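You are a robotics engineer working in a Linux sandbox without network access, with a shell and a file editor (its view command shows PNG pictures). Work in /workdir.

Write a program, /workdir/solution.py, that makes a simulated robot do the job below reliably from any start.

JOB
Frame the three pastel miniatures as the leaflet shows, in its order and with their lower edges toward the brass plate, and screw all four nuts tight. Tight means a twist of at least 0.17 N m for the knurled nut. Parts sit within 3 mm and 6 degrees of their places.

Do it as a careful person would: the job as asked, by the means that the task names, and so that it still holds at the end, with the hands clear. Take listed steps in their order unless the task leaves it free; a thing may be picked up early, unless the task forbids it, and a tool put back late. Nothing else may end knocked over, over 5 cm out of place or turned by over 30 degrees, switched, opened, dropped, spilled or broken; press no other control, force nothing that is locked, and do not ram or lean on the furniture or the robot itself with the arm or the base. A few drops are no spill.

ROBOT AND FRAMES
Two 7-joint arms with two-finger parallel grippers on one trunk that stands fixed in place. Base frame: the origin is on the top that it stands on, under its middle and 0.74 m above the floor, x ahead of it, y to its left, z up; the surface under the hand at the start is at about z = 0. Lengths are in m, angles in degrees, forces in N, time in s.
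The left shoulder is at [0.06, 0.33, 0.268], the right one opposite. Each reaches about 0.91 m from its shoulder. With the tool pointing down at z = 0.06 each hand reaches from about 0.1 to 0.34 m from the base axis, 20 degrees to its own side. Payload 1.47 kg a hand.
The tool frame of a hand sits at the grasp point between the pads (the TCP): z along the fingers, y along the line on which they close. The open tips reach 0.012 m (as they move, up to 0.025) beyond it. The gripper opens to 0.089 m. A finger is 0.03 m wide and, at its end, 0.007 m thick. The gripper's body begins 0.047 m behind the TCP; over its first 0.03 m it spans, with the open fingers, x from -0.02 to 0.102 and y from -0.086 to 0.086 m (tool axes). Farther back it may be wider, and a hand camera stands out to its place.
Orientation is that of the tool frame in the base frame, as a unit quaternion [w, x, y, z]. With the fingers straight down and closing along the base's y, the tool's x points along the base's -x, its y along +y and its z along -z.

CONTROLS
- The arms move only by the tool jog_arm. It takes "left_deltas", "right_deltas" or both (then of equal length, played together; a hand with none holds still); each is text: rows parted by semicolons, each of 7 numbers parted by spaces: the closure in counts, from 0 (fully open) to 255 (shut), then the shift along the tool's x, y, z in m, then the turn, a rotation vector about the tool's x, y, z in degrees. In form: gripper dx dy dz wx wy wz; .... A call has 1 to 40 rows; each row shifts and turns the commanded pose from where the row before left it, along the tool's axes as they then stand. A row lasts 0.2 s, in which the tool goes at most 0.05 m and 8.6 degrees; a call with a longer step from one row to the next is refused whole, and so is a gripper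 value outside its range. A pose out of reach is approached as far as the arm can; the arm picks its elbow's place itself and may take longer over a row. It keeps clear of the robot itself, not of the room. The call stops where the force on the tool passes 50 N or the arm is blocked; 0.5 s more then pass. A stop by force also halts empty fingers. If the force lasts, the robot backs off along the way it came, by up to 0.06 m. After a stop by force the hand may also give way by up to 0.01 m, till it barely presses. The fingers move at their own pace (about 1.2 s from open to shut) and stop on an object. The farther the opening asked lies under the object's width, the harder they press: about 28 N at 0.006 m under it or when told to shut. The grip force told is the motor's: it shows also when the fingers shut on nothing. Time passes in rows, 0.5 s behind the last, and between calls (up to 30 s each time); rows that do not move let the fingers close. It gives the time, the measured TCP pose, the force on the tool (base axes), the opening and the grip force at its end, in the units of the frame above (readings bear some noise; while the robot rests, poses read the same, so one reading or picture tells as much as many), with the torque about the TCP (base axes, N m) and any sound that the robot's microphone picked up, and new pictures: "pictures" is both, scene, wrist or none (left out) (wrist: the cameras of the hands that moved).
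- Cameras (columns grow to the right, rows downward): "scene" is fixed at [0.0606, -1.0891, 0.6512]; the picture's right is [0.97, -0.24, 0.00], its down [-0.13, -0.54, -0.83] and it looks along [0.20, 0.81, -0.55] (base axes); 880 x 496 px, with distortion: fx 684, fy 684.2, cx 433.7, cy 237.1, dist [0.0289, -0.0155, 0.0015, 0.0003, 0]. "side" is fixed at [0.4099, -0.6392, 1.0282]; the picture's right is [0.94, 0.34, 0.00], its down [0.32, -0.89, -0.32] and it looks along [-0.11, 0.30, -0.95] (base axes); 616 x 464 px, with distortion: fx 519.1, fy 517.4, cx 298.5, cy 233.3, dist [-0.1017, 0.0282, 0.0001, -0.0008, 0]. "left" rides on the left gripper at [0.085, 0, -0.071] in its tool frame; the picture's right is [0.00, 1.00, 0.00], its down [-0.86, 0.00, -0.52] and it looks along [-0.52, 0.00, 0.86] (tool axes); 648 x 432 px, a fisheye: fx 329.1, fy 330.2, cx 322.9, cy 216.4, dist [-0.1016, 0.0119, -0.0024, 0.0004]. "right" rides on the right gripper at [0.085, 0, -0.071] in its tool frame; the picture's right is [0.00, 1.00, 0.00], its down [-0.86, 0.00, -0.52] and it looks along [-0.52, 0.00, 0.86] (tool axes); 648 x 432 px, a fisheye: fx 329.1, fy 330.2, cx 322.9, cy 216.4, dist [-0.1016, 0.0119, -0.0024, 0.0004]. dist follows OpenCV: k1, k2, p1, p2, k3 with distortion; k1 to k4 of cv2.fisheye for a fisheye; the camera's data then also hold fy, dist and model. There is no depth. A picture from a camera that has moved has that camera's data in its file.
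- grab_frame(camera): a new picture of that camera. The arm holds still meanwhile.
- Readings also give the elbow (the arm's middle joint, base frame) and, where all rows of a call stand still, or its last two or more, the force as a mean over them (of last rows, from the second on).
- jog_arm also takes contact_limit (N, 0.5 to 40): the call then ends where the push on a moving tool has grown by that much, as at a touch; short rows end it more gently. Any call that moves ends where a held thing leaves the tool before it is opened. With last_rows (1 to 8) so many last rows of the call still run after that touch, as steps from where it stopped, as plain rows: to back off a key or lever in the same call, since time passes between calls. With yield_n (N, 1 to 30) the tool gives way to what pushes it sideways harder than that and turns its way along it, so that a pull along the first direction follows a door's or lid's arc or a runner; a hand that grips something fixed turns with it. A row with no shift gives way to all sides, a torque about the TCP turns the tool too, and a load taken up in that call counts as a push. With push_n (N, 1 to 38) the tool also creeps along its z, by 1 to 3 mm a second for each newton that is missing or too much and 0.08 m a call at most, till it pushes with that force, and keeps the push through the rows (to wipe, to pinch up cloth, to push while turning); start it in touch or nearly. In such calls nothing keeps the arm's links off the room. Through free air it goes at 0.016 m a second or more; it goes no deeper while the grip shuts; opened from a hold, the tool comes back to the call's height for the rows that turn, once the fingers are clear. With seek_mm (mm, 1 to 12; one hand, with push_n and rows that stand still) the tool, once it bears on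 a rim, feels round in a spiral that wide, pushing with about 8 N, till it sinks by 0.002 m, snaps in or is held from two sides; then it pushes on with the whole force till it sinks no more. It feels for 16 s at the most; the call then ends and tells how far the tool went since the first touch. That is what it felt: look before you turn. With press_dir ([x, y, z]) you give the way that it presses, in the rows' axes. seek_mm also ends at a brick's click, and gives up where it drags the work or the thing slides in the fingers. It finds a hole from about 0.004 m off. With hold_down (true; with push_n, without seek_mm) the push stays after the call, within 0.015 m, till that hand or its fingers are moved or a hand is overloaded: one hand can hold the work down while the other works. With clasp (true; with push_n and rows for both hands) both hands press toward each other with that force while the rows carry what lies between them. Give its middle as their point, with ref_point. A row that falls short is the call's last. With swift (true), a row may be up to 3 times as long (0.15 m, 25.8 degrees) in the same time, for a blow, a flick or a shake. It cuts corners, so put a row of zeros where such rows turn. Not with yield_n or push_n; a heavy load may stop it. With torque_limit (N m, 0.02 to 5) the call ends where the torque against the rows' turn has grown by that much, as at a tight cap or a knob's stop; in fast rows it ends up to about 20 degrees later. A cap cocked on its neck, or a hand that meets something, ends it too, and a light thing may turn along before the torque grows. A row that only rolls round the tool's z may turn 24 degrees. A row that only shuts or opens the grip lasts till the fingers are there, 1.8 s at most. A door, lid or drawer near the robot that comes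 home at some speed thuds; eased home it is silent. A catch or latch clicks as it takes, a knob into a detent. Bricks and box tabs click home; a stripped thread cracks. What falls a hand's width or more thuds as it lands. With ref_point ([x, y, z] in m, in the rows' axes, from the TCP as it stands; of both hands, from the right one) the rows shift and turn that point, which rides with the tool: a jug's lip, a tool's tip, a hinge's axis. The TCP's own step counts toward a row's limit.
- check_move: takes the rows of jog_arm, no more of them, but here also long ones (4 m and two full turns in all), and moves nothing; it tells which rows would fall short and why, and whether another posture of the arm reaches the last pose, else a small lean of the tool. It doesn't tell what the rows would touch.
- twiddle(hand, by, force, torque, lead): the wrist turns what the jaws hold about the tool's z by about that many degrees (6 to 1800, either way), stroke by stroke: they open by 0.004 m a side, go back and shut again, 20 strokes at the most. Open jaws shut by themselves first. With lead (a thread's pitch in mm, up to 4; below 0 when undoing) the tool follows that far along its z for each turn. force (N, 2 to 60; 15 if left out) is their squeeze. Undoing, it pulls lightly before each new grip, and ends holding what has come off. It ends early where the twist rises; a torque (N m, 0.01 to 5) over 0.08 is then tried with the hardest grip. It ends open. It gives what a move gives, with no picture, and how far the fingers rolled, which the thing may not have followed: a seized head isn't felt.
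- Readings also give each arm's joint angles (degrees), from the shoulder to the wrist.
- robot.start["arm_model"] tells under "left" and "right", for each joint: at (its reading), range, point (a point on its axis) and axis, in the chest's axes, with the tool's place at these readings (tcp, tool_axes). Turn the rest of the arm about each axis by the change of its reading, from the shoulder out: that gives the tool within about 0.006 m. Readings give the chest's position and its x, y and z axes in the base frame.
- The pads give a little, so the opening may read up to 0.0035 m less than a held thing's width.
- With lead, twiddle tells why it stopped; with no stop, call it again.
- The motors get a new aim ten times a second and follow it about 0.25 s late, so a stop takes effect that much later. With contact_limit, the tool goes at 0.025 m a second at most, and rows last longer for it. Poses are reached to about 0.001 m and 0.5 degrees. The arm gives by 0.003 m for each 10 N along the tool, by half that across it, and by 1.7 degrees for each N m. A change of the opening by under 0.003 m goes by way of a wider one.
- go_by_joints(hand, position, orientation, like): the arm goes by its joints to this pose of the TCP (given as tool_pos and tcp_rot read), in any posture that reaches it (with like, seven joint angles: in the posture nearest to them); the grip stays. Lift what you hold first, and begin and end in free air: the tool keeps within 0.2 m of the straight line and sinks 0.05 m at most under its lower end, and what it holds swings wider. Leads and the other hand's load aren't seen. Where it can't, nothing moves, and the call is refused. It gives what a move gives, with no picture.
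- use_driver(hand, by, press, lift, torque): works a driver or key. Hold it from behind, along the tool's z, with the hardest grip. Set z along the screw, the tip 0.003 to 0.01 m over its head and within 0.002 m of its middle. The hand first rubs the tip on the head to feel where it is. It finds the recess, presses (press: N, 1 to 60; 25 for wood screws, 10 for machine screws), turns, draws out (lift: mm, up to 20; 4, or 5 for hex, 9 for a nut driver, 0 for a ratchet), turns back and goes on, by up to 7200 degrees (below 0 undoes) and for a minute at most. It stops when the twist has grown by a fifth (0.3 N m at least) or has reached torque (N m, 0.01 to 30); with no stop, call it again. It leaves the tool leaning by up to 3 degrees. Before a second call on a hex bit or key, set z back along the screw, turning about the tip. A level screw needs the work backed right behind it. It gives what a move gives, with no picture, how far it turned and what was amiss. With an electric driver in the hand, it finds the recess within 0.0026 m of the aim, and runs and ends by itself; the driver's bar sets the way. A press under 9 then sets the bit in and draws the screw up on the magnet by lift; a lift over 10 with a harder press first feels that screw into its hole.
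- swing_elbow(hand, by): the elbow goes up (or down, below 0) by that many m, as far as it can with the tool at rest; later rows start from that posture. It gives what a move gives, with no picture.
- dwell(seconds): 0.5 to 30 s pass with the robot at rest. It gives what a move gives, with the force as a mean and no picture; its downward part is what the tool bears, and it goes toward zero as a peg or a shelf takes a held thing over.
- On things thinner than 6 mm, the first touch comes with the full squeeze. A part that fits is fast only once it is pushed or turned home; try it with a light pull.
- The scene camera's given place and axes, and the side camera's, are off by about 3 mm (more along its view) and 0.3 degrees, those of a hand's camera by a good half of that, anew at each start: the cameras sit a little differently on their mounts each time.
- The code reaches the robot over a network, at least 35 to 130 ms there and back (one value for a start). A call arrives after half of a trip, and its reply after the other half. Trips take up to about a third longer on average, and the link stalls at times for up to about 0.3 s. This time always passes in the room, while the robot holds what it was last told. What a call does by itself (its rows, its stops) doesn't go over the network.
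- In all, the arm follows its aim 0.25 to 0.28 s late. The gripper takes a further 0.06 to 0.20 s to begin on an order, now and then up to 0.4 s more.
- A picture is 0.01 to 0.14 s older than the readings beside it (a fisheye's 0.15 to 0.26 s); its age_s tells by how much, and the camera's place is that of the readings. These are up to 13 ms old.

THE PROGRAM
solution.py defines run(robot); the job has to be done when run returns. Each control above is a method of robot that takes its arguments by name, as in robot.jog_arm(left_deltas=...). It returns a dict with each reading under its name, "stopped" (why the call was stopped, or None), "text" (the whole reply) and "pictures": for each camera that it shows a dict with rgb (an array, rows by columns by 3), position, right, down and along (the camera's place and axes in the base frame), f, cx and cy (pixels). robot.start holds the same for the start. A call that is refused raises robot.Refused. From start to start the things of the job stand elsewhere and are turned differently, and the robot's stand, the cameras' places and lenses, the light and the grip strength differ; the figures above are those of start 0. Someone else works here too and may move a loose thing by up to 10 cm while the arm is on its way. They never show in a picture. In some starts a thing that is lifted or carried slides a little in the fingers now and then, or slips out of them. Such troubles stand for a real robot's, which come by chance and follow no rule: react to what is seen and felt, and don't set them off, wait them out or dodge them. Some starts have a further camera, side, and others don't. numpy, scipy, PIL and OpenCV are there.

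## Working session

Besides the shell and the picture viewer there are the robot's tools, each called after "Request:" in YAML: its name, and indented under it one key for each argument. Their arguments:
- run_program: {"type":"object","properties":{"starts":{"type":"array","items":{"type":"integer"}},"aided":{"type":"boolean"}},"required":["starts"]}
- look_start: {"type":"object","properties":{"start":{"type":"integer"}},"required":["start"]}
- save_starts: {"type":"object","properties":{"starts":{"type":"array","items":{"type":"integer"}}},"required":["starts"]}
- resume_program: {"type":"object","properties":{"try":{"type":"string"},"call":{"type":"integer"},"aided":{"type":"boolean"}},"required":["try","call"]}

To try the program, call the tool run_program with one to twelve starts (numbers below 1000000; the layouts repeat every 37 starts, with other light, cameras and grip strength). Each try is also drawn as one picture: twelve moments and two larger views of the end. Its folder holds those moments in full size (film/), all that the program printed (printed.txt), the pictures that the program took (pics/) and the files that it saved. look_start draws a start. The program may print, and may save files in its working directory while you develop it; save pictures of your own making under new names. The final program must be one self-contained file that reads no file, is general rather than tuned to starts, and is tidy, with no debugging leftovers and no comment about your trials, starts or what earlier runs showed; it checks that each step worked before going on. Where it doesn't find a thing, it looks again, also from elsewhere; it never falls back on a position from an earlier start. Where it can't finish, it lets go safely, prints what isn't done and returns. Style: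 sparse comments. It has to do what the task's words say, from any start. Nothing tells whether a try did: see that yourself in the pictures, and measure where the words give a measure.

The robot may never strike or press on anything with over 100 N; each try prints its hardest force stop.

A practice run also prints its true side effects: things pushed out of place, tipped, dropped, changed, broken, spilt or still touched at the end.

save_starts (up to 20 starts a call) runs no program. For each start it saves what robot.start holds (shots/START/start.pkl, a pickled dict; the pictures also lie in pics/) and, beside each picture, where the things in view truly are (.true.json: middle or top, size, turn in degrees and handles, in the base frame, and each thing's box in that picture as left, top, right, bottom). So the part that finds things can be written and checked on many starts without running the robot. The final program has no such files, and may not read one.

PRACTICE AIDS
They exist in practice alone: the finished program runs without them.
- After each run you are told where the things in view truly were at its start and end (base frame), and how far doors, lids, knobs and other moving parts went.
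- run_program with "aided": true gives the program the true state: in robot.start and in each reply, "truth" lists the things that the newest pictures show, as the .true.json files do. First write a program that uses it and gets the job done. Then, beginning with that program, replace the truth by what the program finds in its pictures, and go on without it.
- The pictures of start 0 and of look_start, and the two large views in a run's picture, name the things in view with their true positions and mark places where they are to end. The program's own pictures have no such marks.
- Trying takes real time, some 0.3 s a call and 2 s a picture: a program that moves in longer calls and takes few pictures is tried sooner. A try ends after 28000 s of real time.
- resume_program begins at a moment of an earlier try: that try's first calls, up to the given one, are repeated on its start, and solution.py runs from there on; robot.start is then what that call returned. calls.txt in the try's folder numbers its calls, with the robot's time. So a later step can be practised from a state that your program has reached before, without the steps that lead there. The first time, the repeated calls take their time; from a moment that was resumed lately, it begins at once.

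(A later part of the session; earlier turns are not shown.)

```bash
cd /workdir && ls dev && wc -l dev/*.py && cat dev/mk.sh && cat dev/p0_head.py dev/p1_geom.py dev/p2_kin.py
```

```text
aid.py
ba0.pkl
base0.py
dbg.py
e6.py
e7.py
lib.py
mk.sh
mont.py
old
p0_head.py
p1_geom.py
p2_kin.py
p3_cam.py
p4_fit.py
p5_parts.py
p6_hand.py
p7_bench.py
p8_handle.py
rectfn.py
t_ba.py
t_ba2.py
t_clr.py
t_kin.py
t_m.py
t_mast.py
t_pane.py
t_plan.py
t_rect.py
truth.pkl
    9 dev/aid.py
   36 dev/base0.py
   55 dev/dbg.py
   14 dev/e6.py
   41 dev/e7.py
   25 dev/lib.py
   18 dev/mont.py
   24 dev/p0_head.py
  132 dev/p1_geom.py
  112 dev/p2_kin.py
   60 dev/p3_cam.py
  203 dev/p4_fit.py
   73 dev/p5_parts.py
  177 dev/p6_hand.py
  187 dev/p7_bench.py
  241 dev/p8_handle.py
    7 dev/rectfn.py
   46 dev/t_ba.py
   13 dev/t_ba2.py
    7 dev/t_clr.py
   14 dev/t_kin.py
   27 dev/t_m.py
   27 dev/t_mast.py
   39 dev/t_pane.py
   32 dev/t_plan.py
   16 dev/t_rect.py
 1635 total
cd /workdir/dev; cat p[0-9]_*.py dbg.py "$@" > ../solution.py; cd ..; python3 -m py_compile solution.py
"""Frames three miniatures: sets them into their windows, adds the spacer bars and the pane, tightens the nuts."""
import itertools

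import cv2
import numpy as np
from scipy.spatial.transform import Rotation

X, Y, Z = np.eye(3)

# Lengths in m, angles in degrees. A part's origin is the middle of its top face, with x across it and y
# toward its upper edge. The frame's origin is on its mat: x along the windows, y away from the brass plate.
SIZE = {"miniature": (0.054, 0.076, 0.011), "bar": (0.018, 0.116, 0.013),
        "nut": (0.025, 0.025, 0.016), "pane": (0.26, 0.12, 0.004), "frame": (0.26, 0.12, 0.015)}
ORDER = ("sunset", "birch", "moonlight")
BOARD_TOP, MAT_TOP, REST_TOP, STUD_TOP = 0.010, 0.025, 0.038, 0.050
WINDOW_X, WINDOW_Y, WINDOW_HALF, WINDOW_DEPTH = (-0.072, 0.0, 0.072), 0.004, (0.029, 0.040), 0.003
STUDS = np.array([[-0.119, -0.0455], [0.119, 0.0455], [0.119, -0.0455], [-0.119, 0.0455]])
BOARD_MIDDLE, BOARD_HALF = np.array([0, -0.055]), np.array([0.38, 0.15])
PANE_STAND = (-0.275, -0.055)
OPEN = 0.0889


class Trouble(Exception):
    """A step did not go as planned; whoever catches it looks again."""


# ---------------------------------------------------------------- geometry

def unit(v):
    v = np.asarray(v, float)
    return v / np.maximum(np.linalg.norm(v, axis=-1, keepdims=True), 1e-12)


def rot(axis, degrees):
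    return cv2.Rodrigues(unit(axis) * np.radians(degrees))[0]


def rotvec(R):
    return Rotation.from_matrix(R).as_rotvec()


def from_axes(x, y, z):
    return Rotation.from_matrix(np.c_[x, y, z]).as_matrix()


def pose(p=(0, 0, 0), R=None):
    T = np.eye(4)
    T[:3, 3] = p
    if R is not None:
        T[:3, :3] = R
    return T


def inv(T):
    return pose(-T[:3, :3].T @ T[:3, 3], T[:3, :3].T)


def apply(T, points):
    return np.asarray(points, float) @ T[:3, :3].T + T[:3, 3]


def twist(x):
    return pose(x[:3], cv2.Rodrigues(np.array(x[3:6], float))[0])


def shifted(T, d):
    return pose(d) @ T


def raised(T, height):
    return shifted(T, height * Z)


def turned_about(point, axis, degrees):
    return pose(point, rot(axis, degrees)) @ pose(-np.asarray(point, float))


def heading(v):
    return np.degrees(np.arctan2(v[1], v[0]))


def wrapped(degrees):
    return (degrees + 180) % 360 - 180


def tilt_of(T):
    return np.degrees(np.arccos(np.clip(T[2, 2], -1, 1)))


def level(T, z):
    return pose([T[0, 3], T[1, 3], z], rot(Z, heading(T[:3, 0])))


def gap(A, B):
    return np.linalg.norm(A[:3, 3] - B[:3, 3]), np.degrees(np.linalg.norm(rotvec(A[:3, :3].T @ B[:3, :3])))


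def between(A, B, share):
    turn = rotvec(A[:3, :3].T @ B[:3, :3])
    return pose(A[:3, 3] + share * (B[:3, 3] - A[:3, 3]), A[:3, :3] @ cv2.Rodrigues(share * turn)[0])


def downward(yaw):
    """Tool pointing down with its camera toward the given heading."""
    return rot(Z, yaw) @ np.diag([1.0, -1.0, -1.0])


def sheet(T, half_x, half_y, step):
    """Grid of points on the xy plane of T: the first index runs along x, the second along y."""
    x, y = (np.arange(-round(h / step), round(h / step) + 1) * step for h in (half_x, half_y))
    return apply(T, np.stack(np.broadcast_arrays(x[:, None], y[None, :], 0.0), -1))


def capsule(a, b, radius, n):
    """Balls, as rows of x, y, z, radius, from a to b."""
    return np.c_[np.linspace(a, b, n), np.full(n, radius)]


def placed(T, balls):
    return np.c_[apply(T, balls[:, :3]), balls[:, 3]]


def box(T, size):
    """A box that hangs from the top face at T."""
    half = np.array(size) / 2
    return inv(T @ pose([0, 0, -half[2]])), half


def block(T, low, high):
    low, high = np.array(low, float), np.array(high, float)
    return inv(T @ pose((low + high) / 2)), (high - low) / 2


def in_boxes(points, boxes):
    """The points in each box's own axes, and the boxes' half sizes."""
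    back, half = (np.array(column) for column in zip(*boxes))
    return points @ back[:, :3, :3].transpose(0, 2, 1) + back[:, None, :3, 3], half[:, None]


def room_to_boxes(balls, boxes):
    local, half = in_boxes(balls[:, :3], boxes)
    d = np.abs(local) - half
    return (np.linalg.norm(np.maximum(d, 0), axis=2) + np.minimum(d.max(2), 0) - balls[:, 3]).min()


def room_to_balls(a, b):
    squares = (a[:, :3] ** 2).sum(1)[:, None] + (b[:, :3] ** 2).sum(1) - 2 * a[:, :3] @ b[:, :3].T
    return (np.sqrt(np.maximum(squares, 0)) - a[:, None, 3] - b[:, 3]).min()


def behind(eye, points, boxes):
    local, half = in_boxes(np.vstack([eye, points]), boxes)
    way = local[:, 1:] - local[:, :1] + 1e-12
    ends = np.stack([(-half - local[:, :1]) / way, (half - local[:, :1]) / way])
    enter, leave = ends.min(0).max(2), ends.max(0).min(2)
    return ((enter < leave) & (enter < 0.995) & (leave > 0)).any(0)


# ---------------------------------------------------------------- the robot's shape

class Chain:
    def __init__(self, model, chest):
        self.at = np.radians(model["at"])
        self.low, self.high = (np.radians(model["range"]) + [0.07, -0.07]).T
        self.points = apply(chest, model["point"])
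        self.axes = unit(np.array(model["axis"]) @ chest[:3, :3].T)
        self.tool = chest @ pose(model["tcp"], from_axes(*model["tool_axes"]))
        self.cross = np.array([np.cross(np.eye(3), a) for a in self.axes])
        self.square = self.cross @ self.cross
        self.shoulder = self.points[0]
        self.mirror = np.sign(self.axes[0][2])

    def forward(self, q):
        d = (q - self.at)[:, None, None]
        steps = np.tile(np.eye(4), (7, 1, 1))
        steps[:, :3, :3] += np.sin(d) * self.cross + (1 - np.cos(d)) * self.square
        steps[:, :3, 3] = self.points - np.einsum("nij,nj->ni", steps[:, :3, :3], self.points)
        for i in range(1, 7):
            steps[i] = steps[i - 1] @ steps[i]
        points = np.einsum("nij,nj->ni", steps[:, :3, :3], self.points) + steps[:, :3, 3]
        return steps[6] @ self.tool, points, np.einsum("nij,nj->ni", steps[:, :3, :3], self.axes)

    def solve(self, T, seed):
        q, best = np.clip(seed, self.low, self.high), []
        for _ in range(40):
            now, points, axes = self.forward(q)
            e = np.r_[T[:3, 3] - now[:3, 3], 0.3 * cv2.Rodrigues(T[:3, :3] @ now[:3, :3].T)[0].ravel()]
            best.append(np.linalg.norm(e))
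            if best[-1] < 3e-4:
                return q
            if len(best) > 6 and best[-1] > 0.85 * best[-6]:
                break
            J = np.vstack([np.cross(axes, now[:3, 3] - points).T, 0.3 * axes.T])
            for _ in range(2):
                step = J.T @ np.linalg.solve(J @ J.T + (1e-5 + 0.02 * best[-1]) * np.eye(6), e)
                stuck = (q + step < self.low) | (q + step > self.high)
                if not stuck.any():
                    break
                J = J * np.where(stuck, 0.05, 1)
            q = np.clip(q + step / max(1, np.abs(step).max() / 0.5), self.low, self.high)
        return None

    def seeds(self, T):
        """Joint angles to start a search from, the plain elbow-up posture first."""
        wrist = T[:3, 3] - 0.27 * T[:3, 2] - self.shoulder
        if not 0.17 < np.linalg.norm(wrist) < 0.76:
            return
        ahead, span = heading(wrist), np.hypot(*wrist[:2])
        for elbow, forearm in ((0, 0), (0, 70), (0, -70), (60, 0), (-60, 0), (0, 130), (0, -130)):
            j1 = self.mirror * ahead - 0.5 * elbow
            bent = [j1, np.interp(span, [0.2, 0.45, 0.7], [-5, 15, 60]), elbow,
                    np.interp(span, [0.2, 0.5, 0.7], [170, 125, 70]), forearm, 40, 0]
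            R = self.forward(np.radians(bent))[0][:3, :3].T @ T[:3, :3]
            bent[6] = self.mirror * np.degrees(np.arctan2(R[1, 0] - R[0, 1], R[0, 0] + R[1, 1]))
            yield np.radians(bent)

    def balls(self, q):
        """The links from the foot to the wrist."""
        T, p, a = self.forward(q)
        up, fore, side = unit(p[2] - p[1]), self.mirror * a[4], self.mirror * a
        wrist = p[6] - T[:3, 2] * (T[:3, 2] @ (p[6] - p[5]))
        bend = p[5] - 0.19 * fore
        ends = np.array([p[0] - 0.26 * Z, p[0], p[1], p[1] + 0.06 * side[1], p[1] + 0.06 * side[1] + 0.07 * up, p[2],
                         p[3], p[3] - 0.07 * side[3], p[3] - 0.07 * side[3], bend, bend, p[5] - 0.045 * side[5],
                         p[5], wrist, wrist, T[:3, 3] - 0.16 * T[:3, 2]])
        link = LINKS[:, 0].astype(int)
        return T, np.c_[ends[2 * link] + LINKS[:, 1:2] * (ends[2 * link + 1] - ends[2 * link]), LINKS[:, 2]]


LINKS = np.array([(link, share, radius) for link, (radius, n) in enumerate(
    [(0.055, 7), (0.062, 2), (0.06, 5), (0.058, 2), (0.055, 4), (0.045, 6), (0.046, 3), (0.043, 3)])
    for share in np.linspace(0, 1, n)])
MAST = np.vstack([capsule([0, 0, 0.1], [-0.155, 0, 0.72], 0.022, 22), [[0.012, 0, 0.01, 0.052], [-0.1, 0, 0.9, 0.15]],
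                  capsule([-0.09, 0, 0.09], [0.06, 0, 0.09], 0.035, 6)])
MOUNT = pose([0.085, 0, -0.071], from_axes([0, 1, 0], [-0.8564, 0, -0.5163], [-0.5163, 0, 0.8564]))


def linkage(opening):
    return np.arcsin((np.clip(opening, 0, OPEN) / 2 - 0.009) / 0.055)


def reach(opening):
    """How far the finger tips stand out beyond the TCP."""
    return 0.055 * np.cos(linkage(opening)) - 0.0298


def hand_balls(opening):
    """Fingers, gripper body and camera in the tool frame."""
    tip, pad, knee = reach(opening), opening / 2, linkage(opening) + 0.452
    half = [capsule([-0.0115, pad + 0.0035, tip - back], [0.0115, pad + 0.0035, tip - back], 0.0035, 5)
            for back in (0.0035, 0.009, 0.015)]
    half += [capsule([-0.008, pad + 0.007, tip - back], [0.008, pad + 0.007, tip - back], 0.007, 3)
             for back in (0.024, 0.034)]
    half.append(capsule([-0.008, pad + 0.018, tip - 0.05], [0.008, pad + 0.018, tip - 0.05], 0.011, 2))
    y, z = 0.035 + 0.0503 * np.sin(knee), 0.0503 * np.cos(knee) - 0.0909
    half.append(capsule([-0.01, y, z], [0.01, y, z], 0.0065, 3))
    half.append(capsule([0, 0.016, -0.1], [0, 0.008, -0.15], 0.037, 3))
    half = np.vstack(half)
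    return np.vstack([half, half * [1, -1, 1, 1], capsule([0.089, 0, -0.078], [0.045, 0, -0.14], 0.019, 4),
                      [[0.089, 0.008, -0.075, 0.019], [0.089, -0.008, -0.075, 0.019], [-0.05, 0, -0.15, 0.028]]])


def part_balls(kind):
    w, l, t = SIZE[kind]
    if kind == "nut":
        return np.array([[0.005 * np.cos(a), 0.005 * np.sin(a), -t / 2, t / 2] for a in np.arange(6) * np.pi / 3])
    x, y = (np.linspace(-1, 1, int(np.ceil(s / max(t, 0.02))) + 1) * (s - t) / 2 for s in (w, l))
    return np.array([[a, b, -t / 2, t / 2] for a in x for b in y])
```

```bash
cd /workdir && cat dev/p3_cam.py dev/p4_fit.py dev/p5_parts.py
```

```text
# ---------------------------------------------------------------- cameras

class View:
    def __init__(self, picture, T=None):
        self.rgb = np.ascontiguousarray(picture["rgb"][..., :3]).astype(np.float32)
        given = pose(picture["position"], from_axes(picture["right"], picture["down"], picture["along"]))
        self.T = given if T is None else T
        self.focal = np.array([picture["f"], picture.get("fy", picture["f"])])
        self.middle = np.array([picture["cx"], picture["cy"]])
        self.k = np.r_[picture.get("dist", []), np.zeros(5)]
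        self.fisheye = picture.get("model") == "fisheye"
        self.usable = np.zeros(self.rgb.shape[:2], np.uint8)
        self.usable[3:-3, 3:-3] = 1
        if self.fisheye:
            rows, columns = np.indices(self.usable.shape)
            self.usable[np.hypot(columns - self.middle[0], rows - self.middle[1]) > 0.92 * self.focal[0]] = 0
            self.usable[rows > self.middle[1] + 0.51 * self.focal[1]] = 0

    @property
    def eye(self):
        return self.T[:3, 3]

    def project(self, points):
        c, k = (np.asarray(points, float) - self.eye) @ self.T[:3, :3], self.k
        r = np.maximum(np.hypot(c[..., 0], c[..., 1]), 1e-9)
        angle = np.arctan2(r, c[..., 2])
        if self.fisheye:
            t = np.minimum(angle, 1.4)
            flat = c[..., :2] * (t * np.polyval([k[3], k[2], k[1], k[0], 1], t * t) / r)[..., None]
        else:
            flat = c[..., :2] * (np.tan(np.minimum(angle, 0.9)) / r)[..., None]
            x, y = flat[..., 0], flat[..., 1]
            r2 = x * x + y * y
            flat = flat * np.polyval([k[4], k[1], k[0], 1], r2)[..., None] + np.stack(
                [2 * k[2] * x * y + k[3] * (r2 + 2 * x * x), k[2] * (r2 + 2 * y * y) + 2 * k[3] * x * y], -1)
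        return flat * self.focal + self.middle

    def sample(self, pixels, image=None):
        image = self.rgb if image is None else image
        grid = pixels.reshape(len(pixels), -1, 2).astype(np.float32)
        out = cv2.remap(image, grid, None, cv2.INTER_LINEAR, borderMode=cv2.BORDER_CONSTANT)
        return out.reshape(pixels.shape[:-1] + image.shape[2:])

    def shows(self, pixels):
        return self.sample(pixels, self.usable) > 0

    def blank(self, balls):
        """Marks what these balls hide as unusable."""
        way = balls[:, :3] - self.eye
        distance = np.linalg.norm(way, axis=1)
        ahead = (way @ self.T[:3, 2] > 0.2 * distance) & (distance > 1.3 * balls[:, 3])
        across = unit(np.cross(way, self.T[:3, 2] + 1e-3))
        turn = np.linspace(0, 2 * np.pi, 12, endpoint=False)[:, None, None]
        rim = np.cos(turn) * across + np.sin(turn) * np.cross(unit(way), across)
        rim = self.project(balls[:, :3] + rim * (1.05 * balls[:, 3:] + 0.0025))
        for i in np.flatnonzero(ahead):
            cv2.fillConvexPoly(self.usable, np.int32(np.round(rim[:, i])), 0)
        self.usable = cv2.morphologyEx(self.usable, cv2.MORPH_OPEN, np.ones((15, 15), np.uint8))


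# ---------------------------------------------------------------- fitting outlines to pictures
# An outline maps the eye's place to points on a thing's visible edges, the edges' directions and the way out.

def rectangle(x, y, half_x, half_y, z=0.0, step=0.004):
    rows = []
    for out, along, a, b in ((X, Y, half_x, half_y), (Y, X, half_y, half_x)):
        for side in (1, -1):
            rows += [[[x, y, z] + side * a * out + s * along, along, side * out]
                     for s in np.linspace(0.003 - b, b - 0.003, int(2 * b / step))]
    return np.array(rows)


MAT_EDGES = np.vstack([rectangle(0, 0, *np.array(SIZE["frame"][:2]) / 2, step=0.005)]
                      + [rectangle(x, WINDOW_Y, *WINDOW_HALF, step=0.005) * [[1], [1], [-1]] for x in WINDOW_X])


def mat_outline(eye):
    return MAT_EDGES


LEAFLET_SLOPE = rot(X, 60)
LEAFLET_EDGES = rectangle(0, 0.1485, 0.21, 0.1485, step=0.006)
LEAFLET_EDGES = LEAFLET_EDGES[LEAFLET_EDGES[:, 0, 1] < 0.2] @ LEAFLET_SLOPE.T


def leaflet_outline(eye):
    return LEAFLET_EDGES


def box_outline(size, creases=False, bevel=0.0003):
    half, edges = np.array(size) / 2, []
    for (a, b, c), sb, sc in itertools.product(((0, 1, 2), (1, 0, 2), (2, 0, 1)), (1, -1), (1, -1)):
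        along, out = np.eye(3)[a], sb * np.eye(3)[b] + sc * np.eye(3)[c]
        steps = np.linspace(0.0025 - half[a], half[a] - 0.0025, int(size[a] / (0.003 if size[a] > 0.03 else 0.002)) - 1)
        edges.append((b, sb, c, sc, np.array([[out * (half - bevel) + s * along - half[2] * Z, along, out]
                                              for s in steps])))

    def outline(eye):
        e = eye + half[2] * Z
        facing = [(int(sb * e[b] > half[b]) + int(sc * e[c] > half[c]), creases and c == 2 and sc == 1, rows)
                  for b, sb, c, sc, rows in edges]
        return np.vstack([rows for front, top, rows in facing if front == 1 or (front == 2 and top)])
    return outline


def nut_outline(eye, chamfer=0.0012):
    r, t = SIZE["nut"][0] / 2, SIZE["nut"][2]
    turn = np.linspace(0, 2 * np.pi, 48, endpoint=False)
    out, along = np.c_[np.cos(turn), np.sin(turn), 0 * turn], np.c_[-np.sin(turn), np.cos(turn), 0 * turn]
    faces, rows = [Z, out + Z, out, out - Z, -Z], []
    for i, (radius, z) in enumerate(((r - chamfer, 0), (r, -chamfer), (r, chamfer - t), (r - chamfer, -t))):
        points = radius * out + z * Z
        before, after = (((eye - points) * face).sum(1) > 0 for face in faces[i:i + 2])
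        rows.append(np.stack([points, along, faces[i] + faces[i + 1] + 0 * out], 1)[before != after])
    if np.hypot(*eye[:2]) > 3 * r:
        for side in (1, -1):
            n = rot(Z, heading(eye) + side * np.degrees(np.arccos(r / np.hypot(*eye[:2])))) @ X
            rows.append([[r * n + z * Z, Z, n] for z in np.linspace(-0.003, 0.003 - t, 6)])
    return np.vstack(rows)


def other_colour(inside, outside):
    return np.linalg.norm(inside - outside, axis=-1) / np.sqrt(3)


def whiter_inside(inside, outside):
    return np.maximum(inside[..., 2] - outside[..., 2], 0)


def brighter_inside(inside, outside):
    return np.maximum(inside.mean(-1) - outside.mean(-1), 0)


def find_edges(view, T, outline, contrast, radius, hiders):
    """For each visible outline point: its place, the pixel shift per m of its motion, the contrast across it."""
    edges = outline(apply(inv(T), view.eye))
    points, along, out = apply(T, edges[:, 0]), edges[:, 1] @ T[:3, :3].T, edges[:, 2] @ T[:3, :3].T
    pixels = view.project(points)
    slope = np.stack([view.project(points + 1e-4 * axis) - pixels for axis in np.eye(3)], -1) / 1e-4
    tangent = unit(np.einsum("nij,nj->ni", slope, along))
    normal = tangent[:, ::-1] * [-1, 1]
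    normal *= np.where(np.einsum("ni,nij,nj->n", normal, slope, out) < 0, -1, 1)[:, None]
    seen = view.shows(pixels + 2 * normal) & view.shows(pixels - 2 * normal)
    if hiders:
        seen &= ~behind(view.eye, points, hiders)
    if not seen.any():
        return None
    points, pixels, tangent, normal = points[seen], pixels[seen], tangent[seen], normal[seen]
    offsets = np.arange(-radius - 1, radius + 1.1, 0.5)
    line = pixels[:, None] + offsets[:, None] * normal[:, None]
    profile = sum(view.sample(line + k * tangent[:, None]) for k in (-2, -1, 0, 1, 2)) / 5
    strength = contrast(profile[:, :-4], profile[:, 4:]) * view.shows(line)[:, 2:-2]
    shade = cv2.blur(profile.mean(2), (13, 1), borderType=cv2.BORDER_REPLICATE)[:, 2:-2] + 12
    return points, np.einsum("ni,nij->nj", normal, slope[seen]), offsets[2:-2], strength, shade


def pick_edges(offsets, strength, shade, expected, spread, faint):
    """Offset of the most telling edge near where it is expected, and how far it can be trusted."""
    peak = np.zeros(strength.shape, bool)
    peak[:, 1:-1] = (strength[:, 1:-1] >= strength[:, :-2]) & (strength[:, 1:-1] > strength[:, 2:])
    clear = peak * np.minimum(strength / shade / faint, 2.5) ** 2
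    at = (clear / (1 + ((offsets - expected[:, None]) / spread) ** 2)).argmax(1)
    rows = np.arange(len(at))
    near = np.abs(offsets - offsets[at, None]) < 1.6
    mass = np.maximum(strength - 0.6 * strength[rows, at, None], 0) * near + 1e-9
    return (mass * offsets).sum(1) / mass.sum(1), np.clip(clear[rows, at] - 0.25, 0, 1)


def motion_rows(points, slope, T):
    return np.c_[slope @ T[:3, :3], np.cross(points - T[:3, 3], slope) @ T[:3, :3]]


def settle_edges(J, found, doubt, prior, radius, faint):
    """Least-squares step that lays the outline on the edges found; also the share of it that then lies on one."""
    offsets, strength, shade = found
    step = np.zeros(J.shape[1])
    for spread in np.geomspace(radius, max(0.6, radius / 5), 5):
        offset, trust = pick_edges(offsets, strength, shade, J @ step, spread, faint)
        weight = trust / (1 + ((offset - J @ step) / spread) ** 2) ** 2 / (1 + spread) ** 2
        step = np.linalg.solve(J.T @ (weight[:, None] * J) + np.diag(doubt ** -2.0),
                               J.T @ (weight * offset) + prior / doubt ** 2)
    return step, trust * (np.abs(offset - J @ step) < 1.0)


def fit(views, T, outline, contrast, doubt, radii=(10, 5, 3), hiders=(), faint=0.1):
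    """Moves T onto the thing; doubt is how far it may be off along and about its own axes (m, degrees)."""
    doubt = np.maximum(np.r_[doubt[:3], np.radians(doubt[3:])], 1e-7)
    start, hits = T, np.zeros(1)
    for radius in radii:
        found = [f for f in (find_edges(view, T, outline, contrast, radius, hiders) for view in views) if f]
        if sum(len(f[0]) for f in found) < 12:
            return T, 0.0
        points, slope, strength, shade = (np.concatenate([f[i] for f in found]) for i in (0, 1, 3, 4))
        back = inv(T) @ start
        step, hits = settle_edges(motion_rows(points, slope, T), (found[0][2], strength, shade), doubt,
                                  np.r_[back[:3, 3], rotvec(back[:3, :3])], radius, faint)
        T = T @ twist(step)
    return T, hits.mean()


def fit_frame(views, T, hiders=(), radii=(10, 5, 3)):
    return fit(views, T, mat_outline, brighter_inside, [0.01, 0.01, 0, 0, 0, 5], radii, hiders, 0.2)


def fit_mount(views, frame, mount):
    """Finds the frame, and where the camera sits on its hand, from views all round the frame."""
    doubt = np.r_[0.02, 0.02, [1e-7] * 3, 0.2, [0.002] * 3, [0.005] * 3]
    hits = np.zeros(1)
    for radius in (10, 6, 3, 3):
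        rows, parts = [], []
        for view in views:
            view.T = view.tool @ mount
            found = find_edges(view, frame, mat_outline, brighter_inside, radius, ())
            if found:
                rows.append(np.c_[motion_rows(*found[:2], frame), -motion_rows(*found[:2], view.T)])
                parts.append(found)
        if not parts:
            break
        back = inv(mount) @ MOUNT
        step, hits = settle_edges(np.vstack(rows), (parts[0][2], *(np.vstack([f[i] for f in parts]) for i in (3, 4))),
                                  doubt, np.r_[np.zeros(6), back[:3, 3], rotvec(back[:3, :3])], radius, 0.2)
        frame, mount = frame @ twist(step[:6]), mount @ twist(step[6:])
    return frame, mount, hits.mean()


# ---------------------------------------------------------------- spotting things

def stamp(half, yaw, step):
    """A thing's own x and y at each cell of a square patch in which it lies turned by yaw."""
    cells = sheet(pose(R=rot(Z, -yaw)), half, half, step)
    return cells[..., 0], cells[..., 1]


def correlate(image, kernel):
    return cv2.filter2D(image, -1, kernel.astype(np.float32), borderType=cv2.BORDER_CONSTANT)


def spot_frame(view):
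    """Best match for the white mat with its dark windows and brass plate: pose and likeness."""
    step = 0.005
    ground = sheet(pose([0.5, 0, MAT_TOP]), 0.55, 0.75, step)
    pixels = view.project(ground)
    shown = view.shows(pixels).astype(np.float32)
    image = view.sample(pixels).min(2) / 255 * shown
    best = 0.0, None
    for yaw in range(0, 360, 6):
        x, y = stamp(0.16, yaw, step)
        area = (np.abs(x) < 0.142) & (np.abs(y) < 0.072)
        pattern = np.where((np.abs(x) < 0.13) & (np.abs(y) < 0.06), 1.0, 0.4)
        pattern[(np.abs(np.abs(np.abs(x) - 0.036) - 0.036) < WINDOW_HALF[0])
                & (np.abs(y - WINDOW_Y) < WINDOW_HALF[1])] = 0.2
        pattern[(np.abs(x) < 0.03) & (np.abs(y + 0.049) < 0.0065)] = 0.2
        pattern = (pattern - pattern[area].mean()) / pattern[area].std() * area
        count = np.maximum(correlate(shown, area), 1)
        mean = correlate(image, area) / count
        spread = np.sqrt(np.maximum(correlate(image * image, area) / count - mean * mean, 0) + 0.003)
        likeness = (correlate(image, pattern) - mean * correlate(shown, pattern)) / spread / area.sum()
        at = np.unravel_index(likeness.argmax(), likeness.shape)
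        if likeness[at] > best[0]:
            best = likeness[at], pose(ground[at], rot(Z, yaw))
    return best


# ---------------------------------------------------------------- finding the loose parts
# Redness, yellowness and lightness against the grey board, in bands from a part's upper edge to its lower.
LOOKS = {"sunset": [[0.21, 0.24, 0.26, 0.26, 0.21, -0.12, -0.17, -0.10, 0.10, 0.11],
                    [-0.08, 0.02, 0.14, 0.25, 0.28, -0.19, -0.22, -0.07, 0.22, 0.23],
                    [0.26, 0.30, 0.31, 0.33, 0.31, -0.01, 0.01, 0.10, 0.29, 0.29]],
         "birch": [[0.19, 0.18, 0.20, 0.20, 0.13, 0.03, 0.03, 0.24, 0.30, 0.38],
                   [0.57, 0.59, 0.63, 0.60, 0.40, 0.18, 0.14, 0.37, 0.45, 0.56],
                   [0.16, 0.18, 0.18, 0.16, 0.09, -0.01, -0.07, 0.00, -0.03, -0.16]],
         "moonlight": [[-0.24, -0.24, -0.21, -0.24, -0.25, -0.26, -0.36, -0.23, -0.28, -0.39],
                       [-0.55, -0.56, -0.50, -0.56, -0.59, -0.59, -0.56, -0.33, -0.42, -0.58],
                       [-0.45, -0.44, -0.36, -0.47, -0.50, -0.49, -0.28, 0.02, -0.10, -0.30]],
         "bar": [[0.25], [0.30], [-0.75]], "nut": [[0.17], [0.78], [0.1]]}
PLAY = np.array([0.12, 0.2, 0.7])


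def kind_of(name):
    return "miniature" if name in ORDER else name


def tints(rgb):
    r, g, b = np.moveaxis(np.log(rgb + 6), -1, 0)
    return np.stack([r - g, (r + g) / 2 - b, (r + g + b) / 3], -1)


def expected_tints(name, y):
    bands = np.array(LOOKS[name]).T
    return bands[np.clip(((0.5 - y / SIZE[kind_of(name)][1]) * len(bands)).astype(int), 0, len(bands) - 1)]


def unlike(seen, expected):
    return np.sqrt((((seen - expected) / PLAY) ** 2).sum(-1))


def probes(name):
    """Pairs of points just inside and just outside a part's outline."""
    if name == "nut":
        ring = np.array([rot(Z, a) @ X for a in range(0, 360, 20)])
        return 0.008 * ring, 0.022 * ring
    edges = rectangle(0, 0, *np.array(SIZE[kind_of(name)][:2]) / 2, step=0.003 if name == "bar" else 0.006)
    if name == "bar":
        edges = edges[(edges[:, 2, 0] == 0) | (np.arange(len(edges)) % 3 == 0)]
    return edges[:, 0] - 0.004 * edges[:, 2], edges[:, 0] + 0.007 * edges[:, 2]


def spot_parts(image, shown, ground, name):
    """Places on a map of tints where the part shows: (score, place, yaw), the best first."""
    step = np.linalg.norm(ground[1, 0, :2] - ground[0, 0, :2])
    inner, outer = probes(name)
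    wanted = expected_tints(name, inner[:, 1])
    near = np.min([unlike(image, band) for band in np.unique(wanted, axis=0)], 0) < 1.1
    plain = np.minimum(unlike(image, [0, 0, -0.1]), unlike(image, [0.095, 0.22, 0])) < 0.5
    size = round((0.035 if name in ORDER else 0.012) / step)
    cells = np.argwhere((cv2.blur((near & shown & ~plain).astype(np.float32), (size, size)) > 0.4) & shown)
    cells = cells[::len(cells) // 2500 + 1]
    best, turn = np.full(len(cells), -1.0), np.zeros(len(cells))
    for yaw in {"nut": [0], "bar": range(0, 180, 5)}.get(name, range(0, 360, 8)):
        sides = [tuple(np.moveaxis(np.clip(cells[:, None] + np.round(p @ rot(Z, -yaw) / step).astype(int)[:, :2], 0,
                                           np.array(shown.shape) - 1), -1, 0)) for p in (inner, outer)]
        inside, outside = (unlike(image[side], wanted) for side in sides)
        fits = np.clip(1.6 - inside, -0.5, 1) * shown[sides[0]]
        stands_out = np.clip(outside - inside, -0.5, 0.6) / 0.6 * shown[sides[0]] * shown[sides[1]]
        score = np.minimum(fits.mean(1), 1.25 * stands_out.mean(1))
        turn, best = np.where(score > best, yaw, turn), np.maximum(score, best)
    found = []
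    for i in np.argsort(-best):
        if best[i] < 0.3:
            break
        place = ground[tuple(cells[i])]
        if all(np.linalg.norm(place - other[1]) > (0.02 if name == "nut" else 0.035) for other in found):
            found.append((best[i], place, turn[i]))
    return found
```

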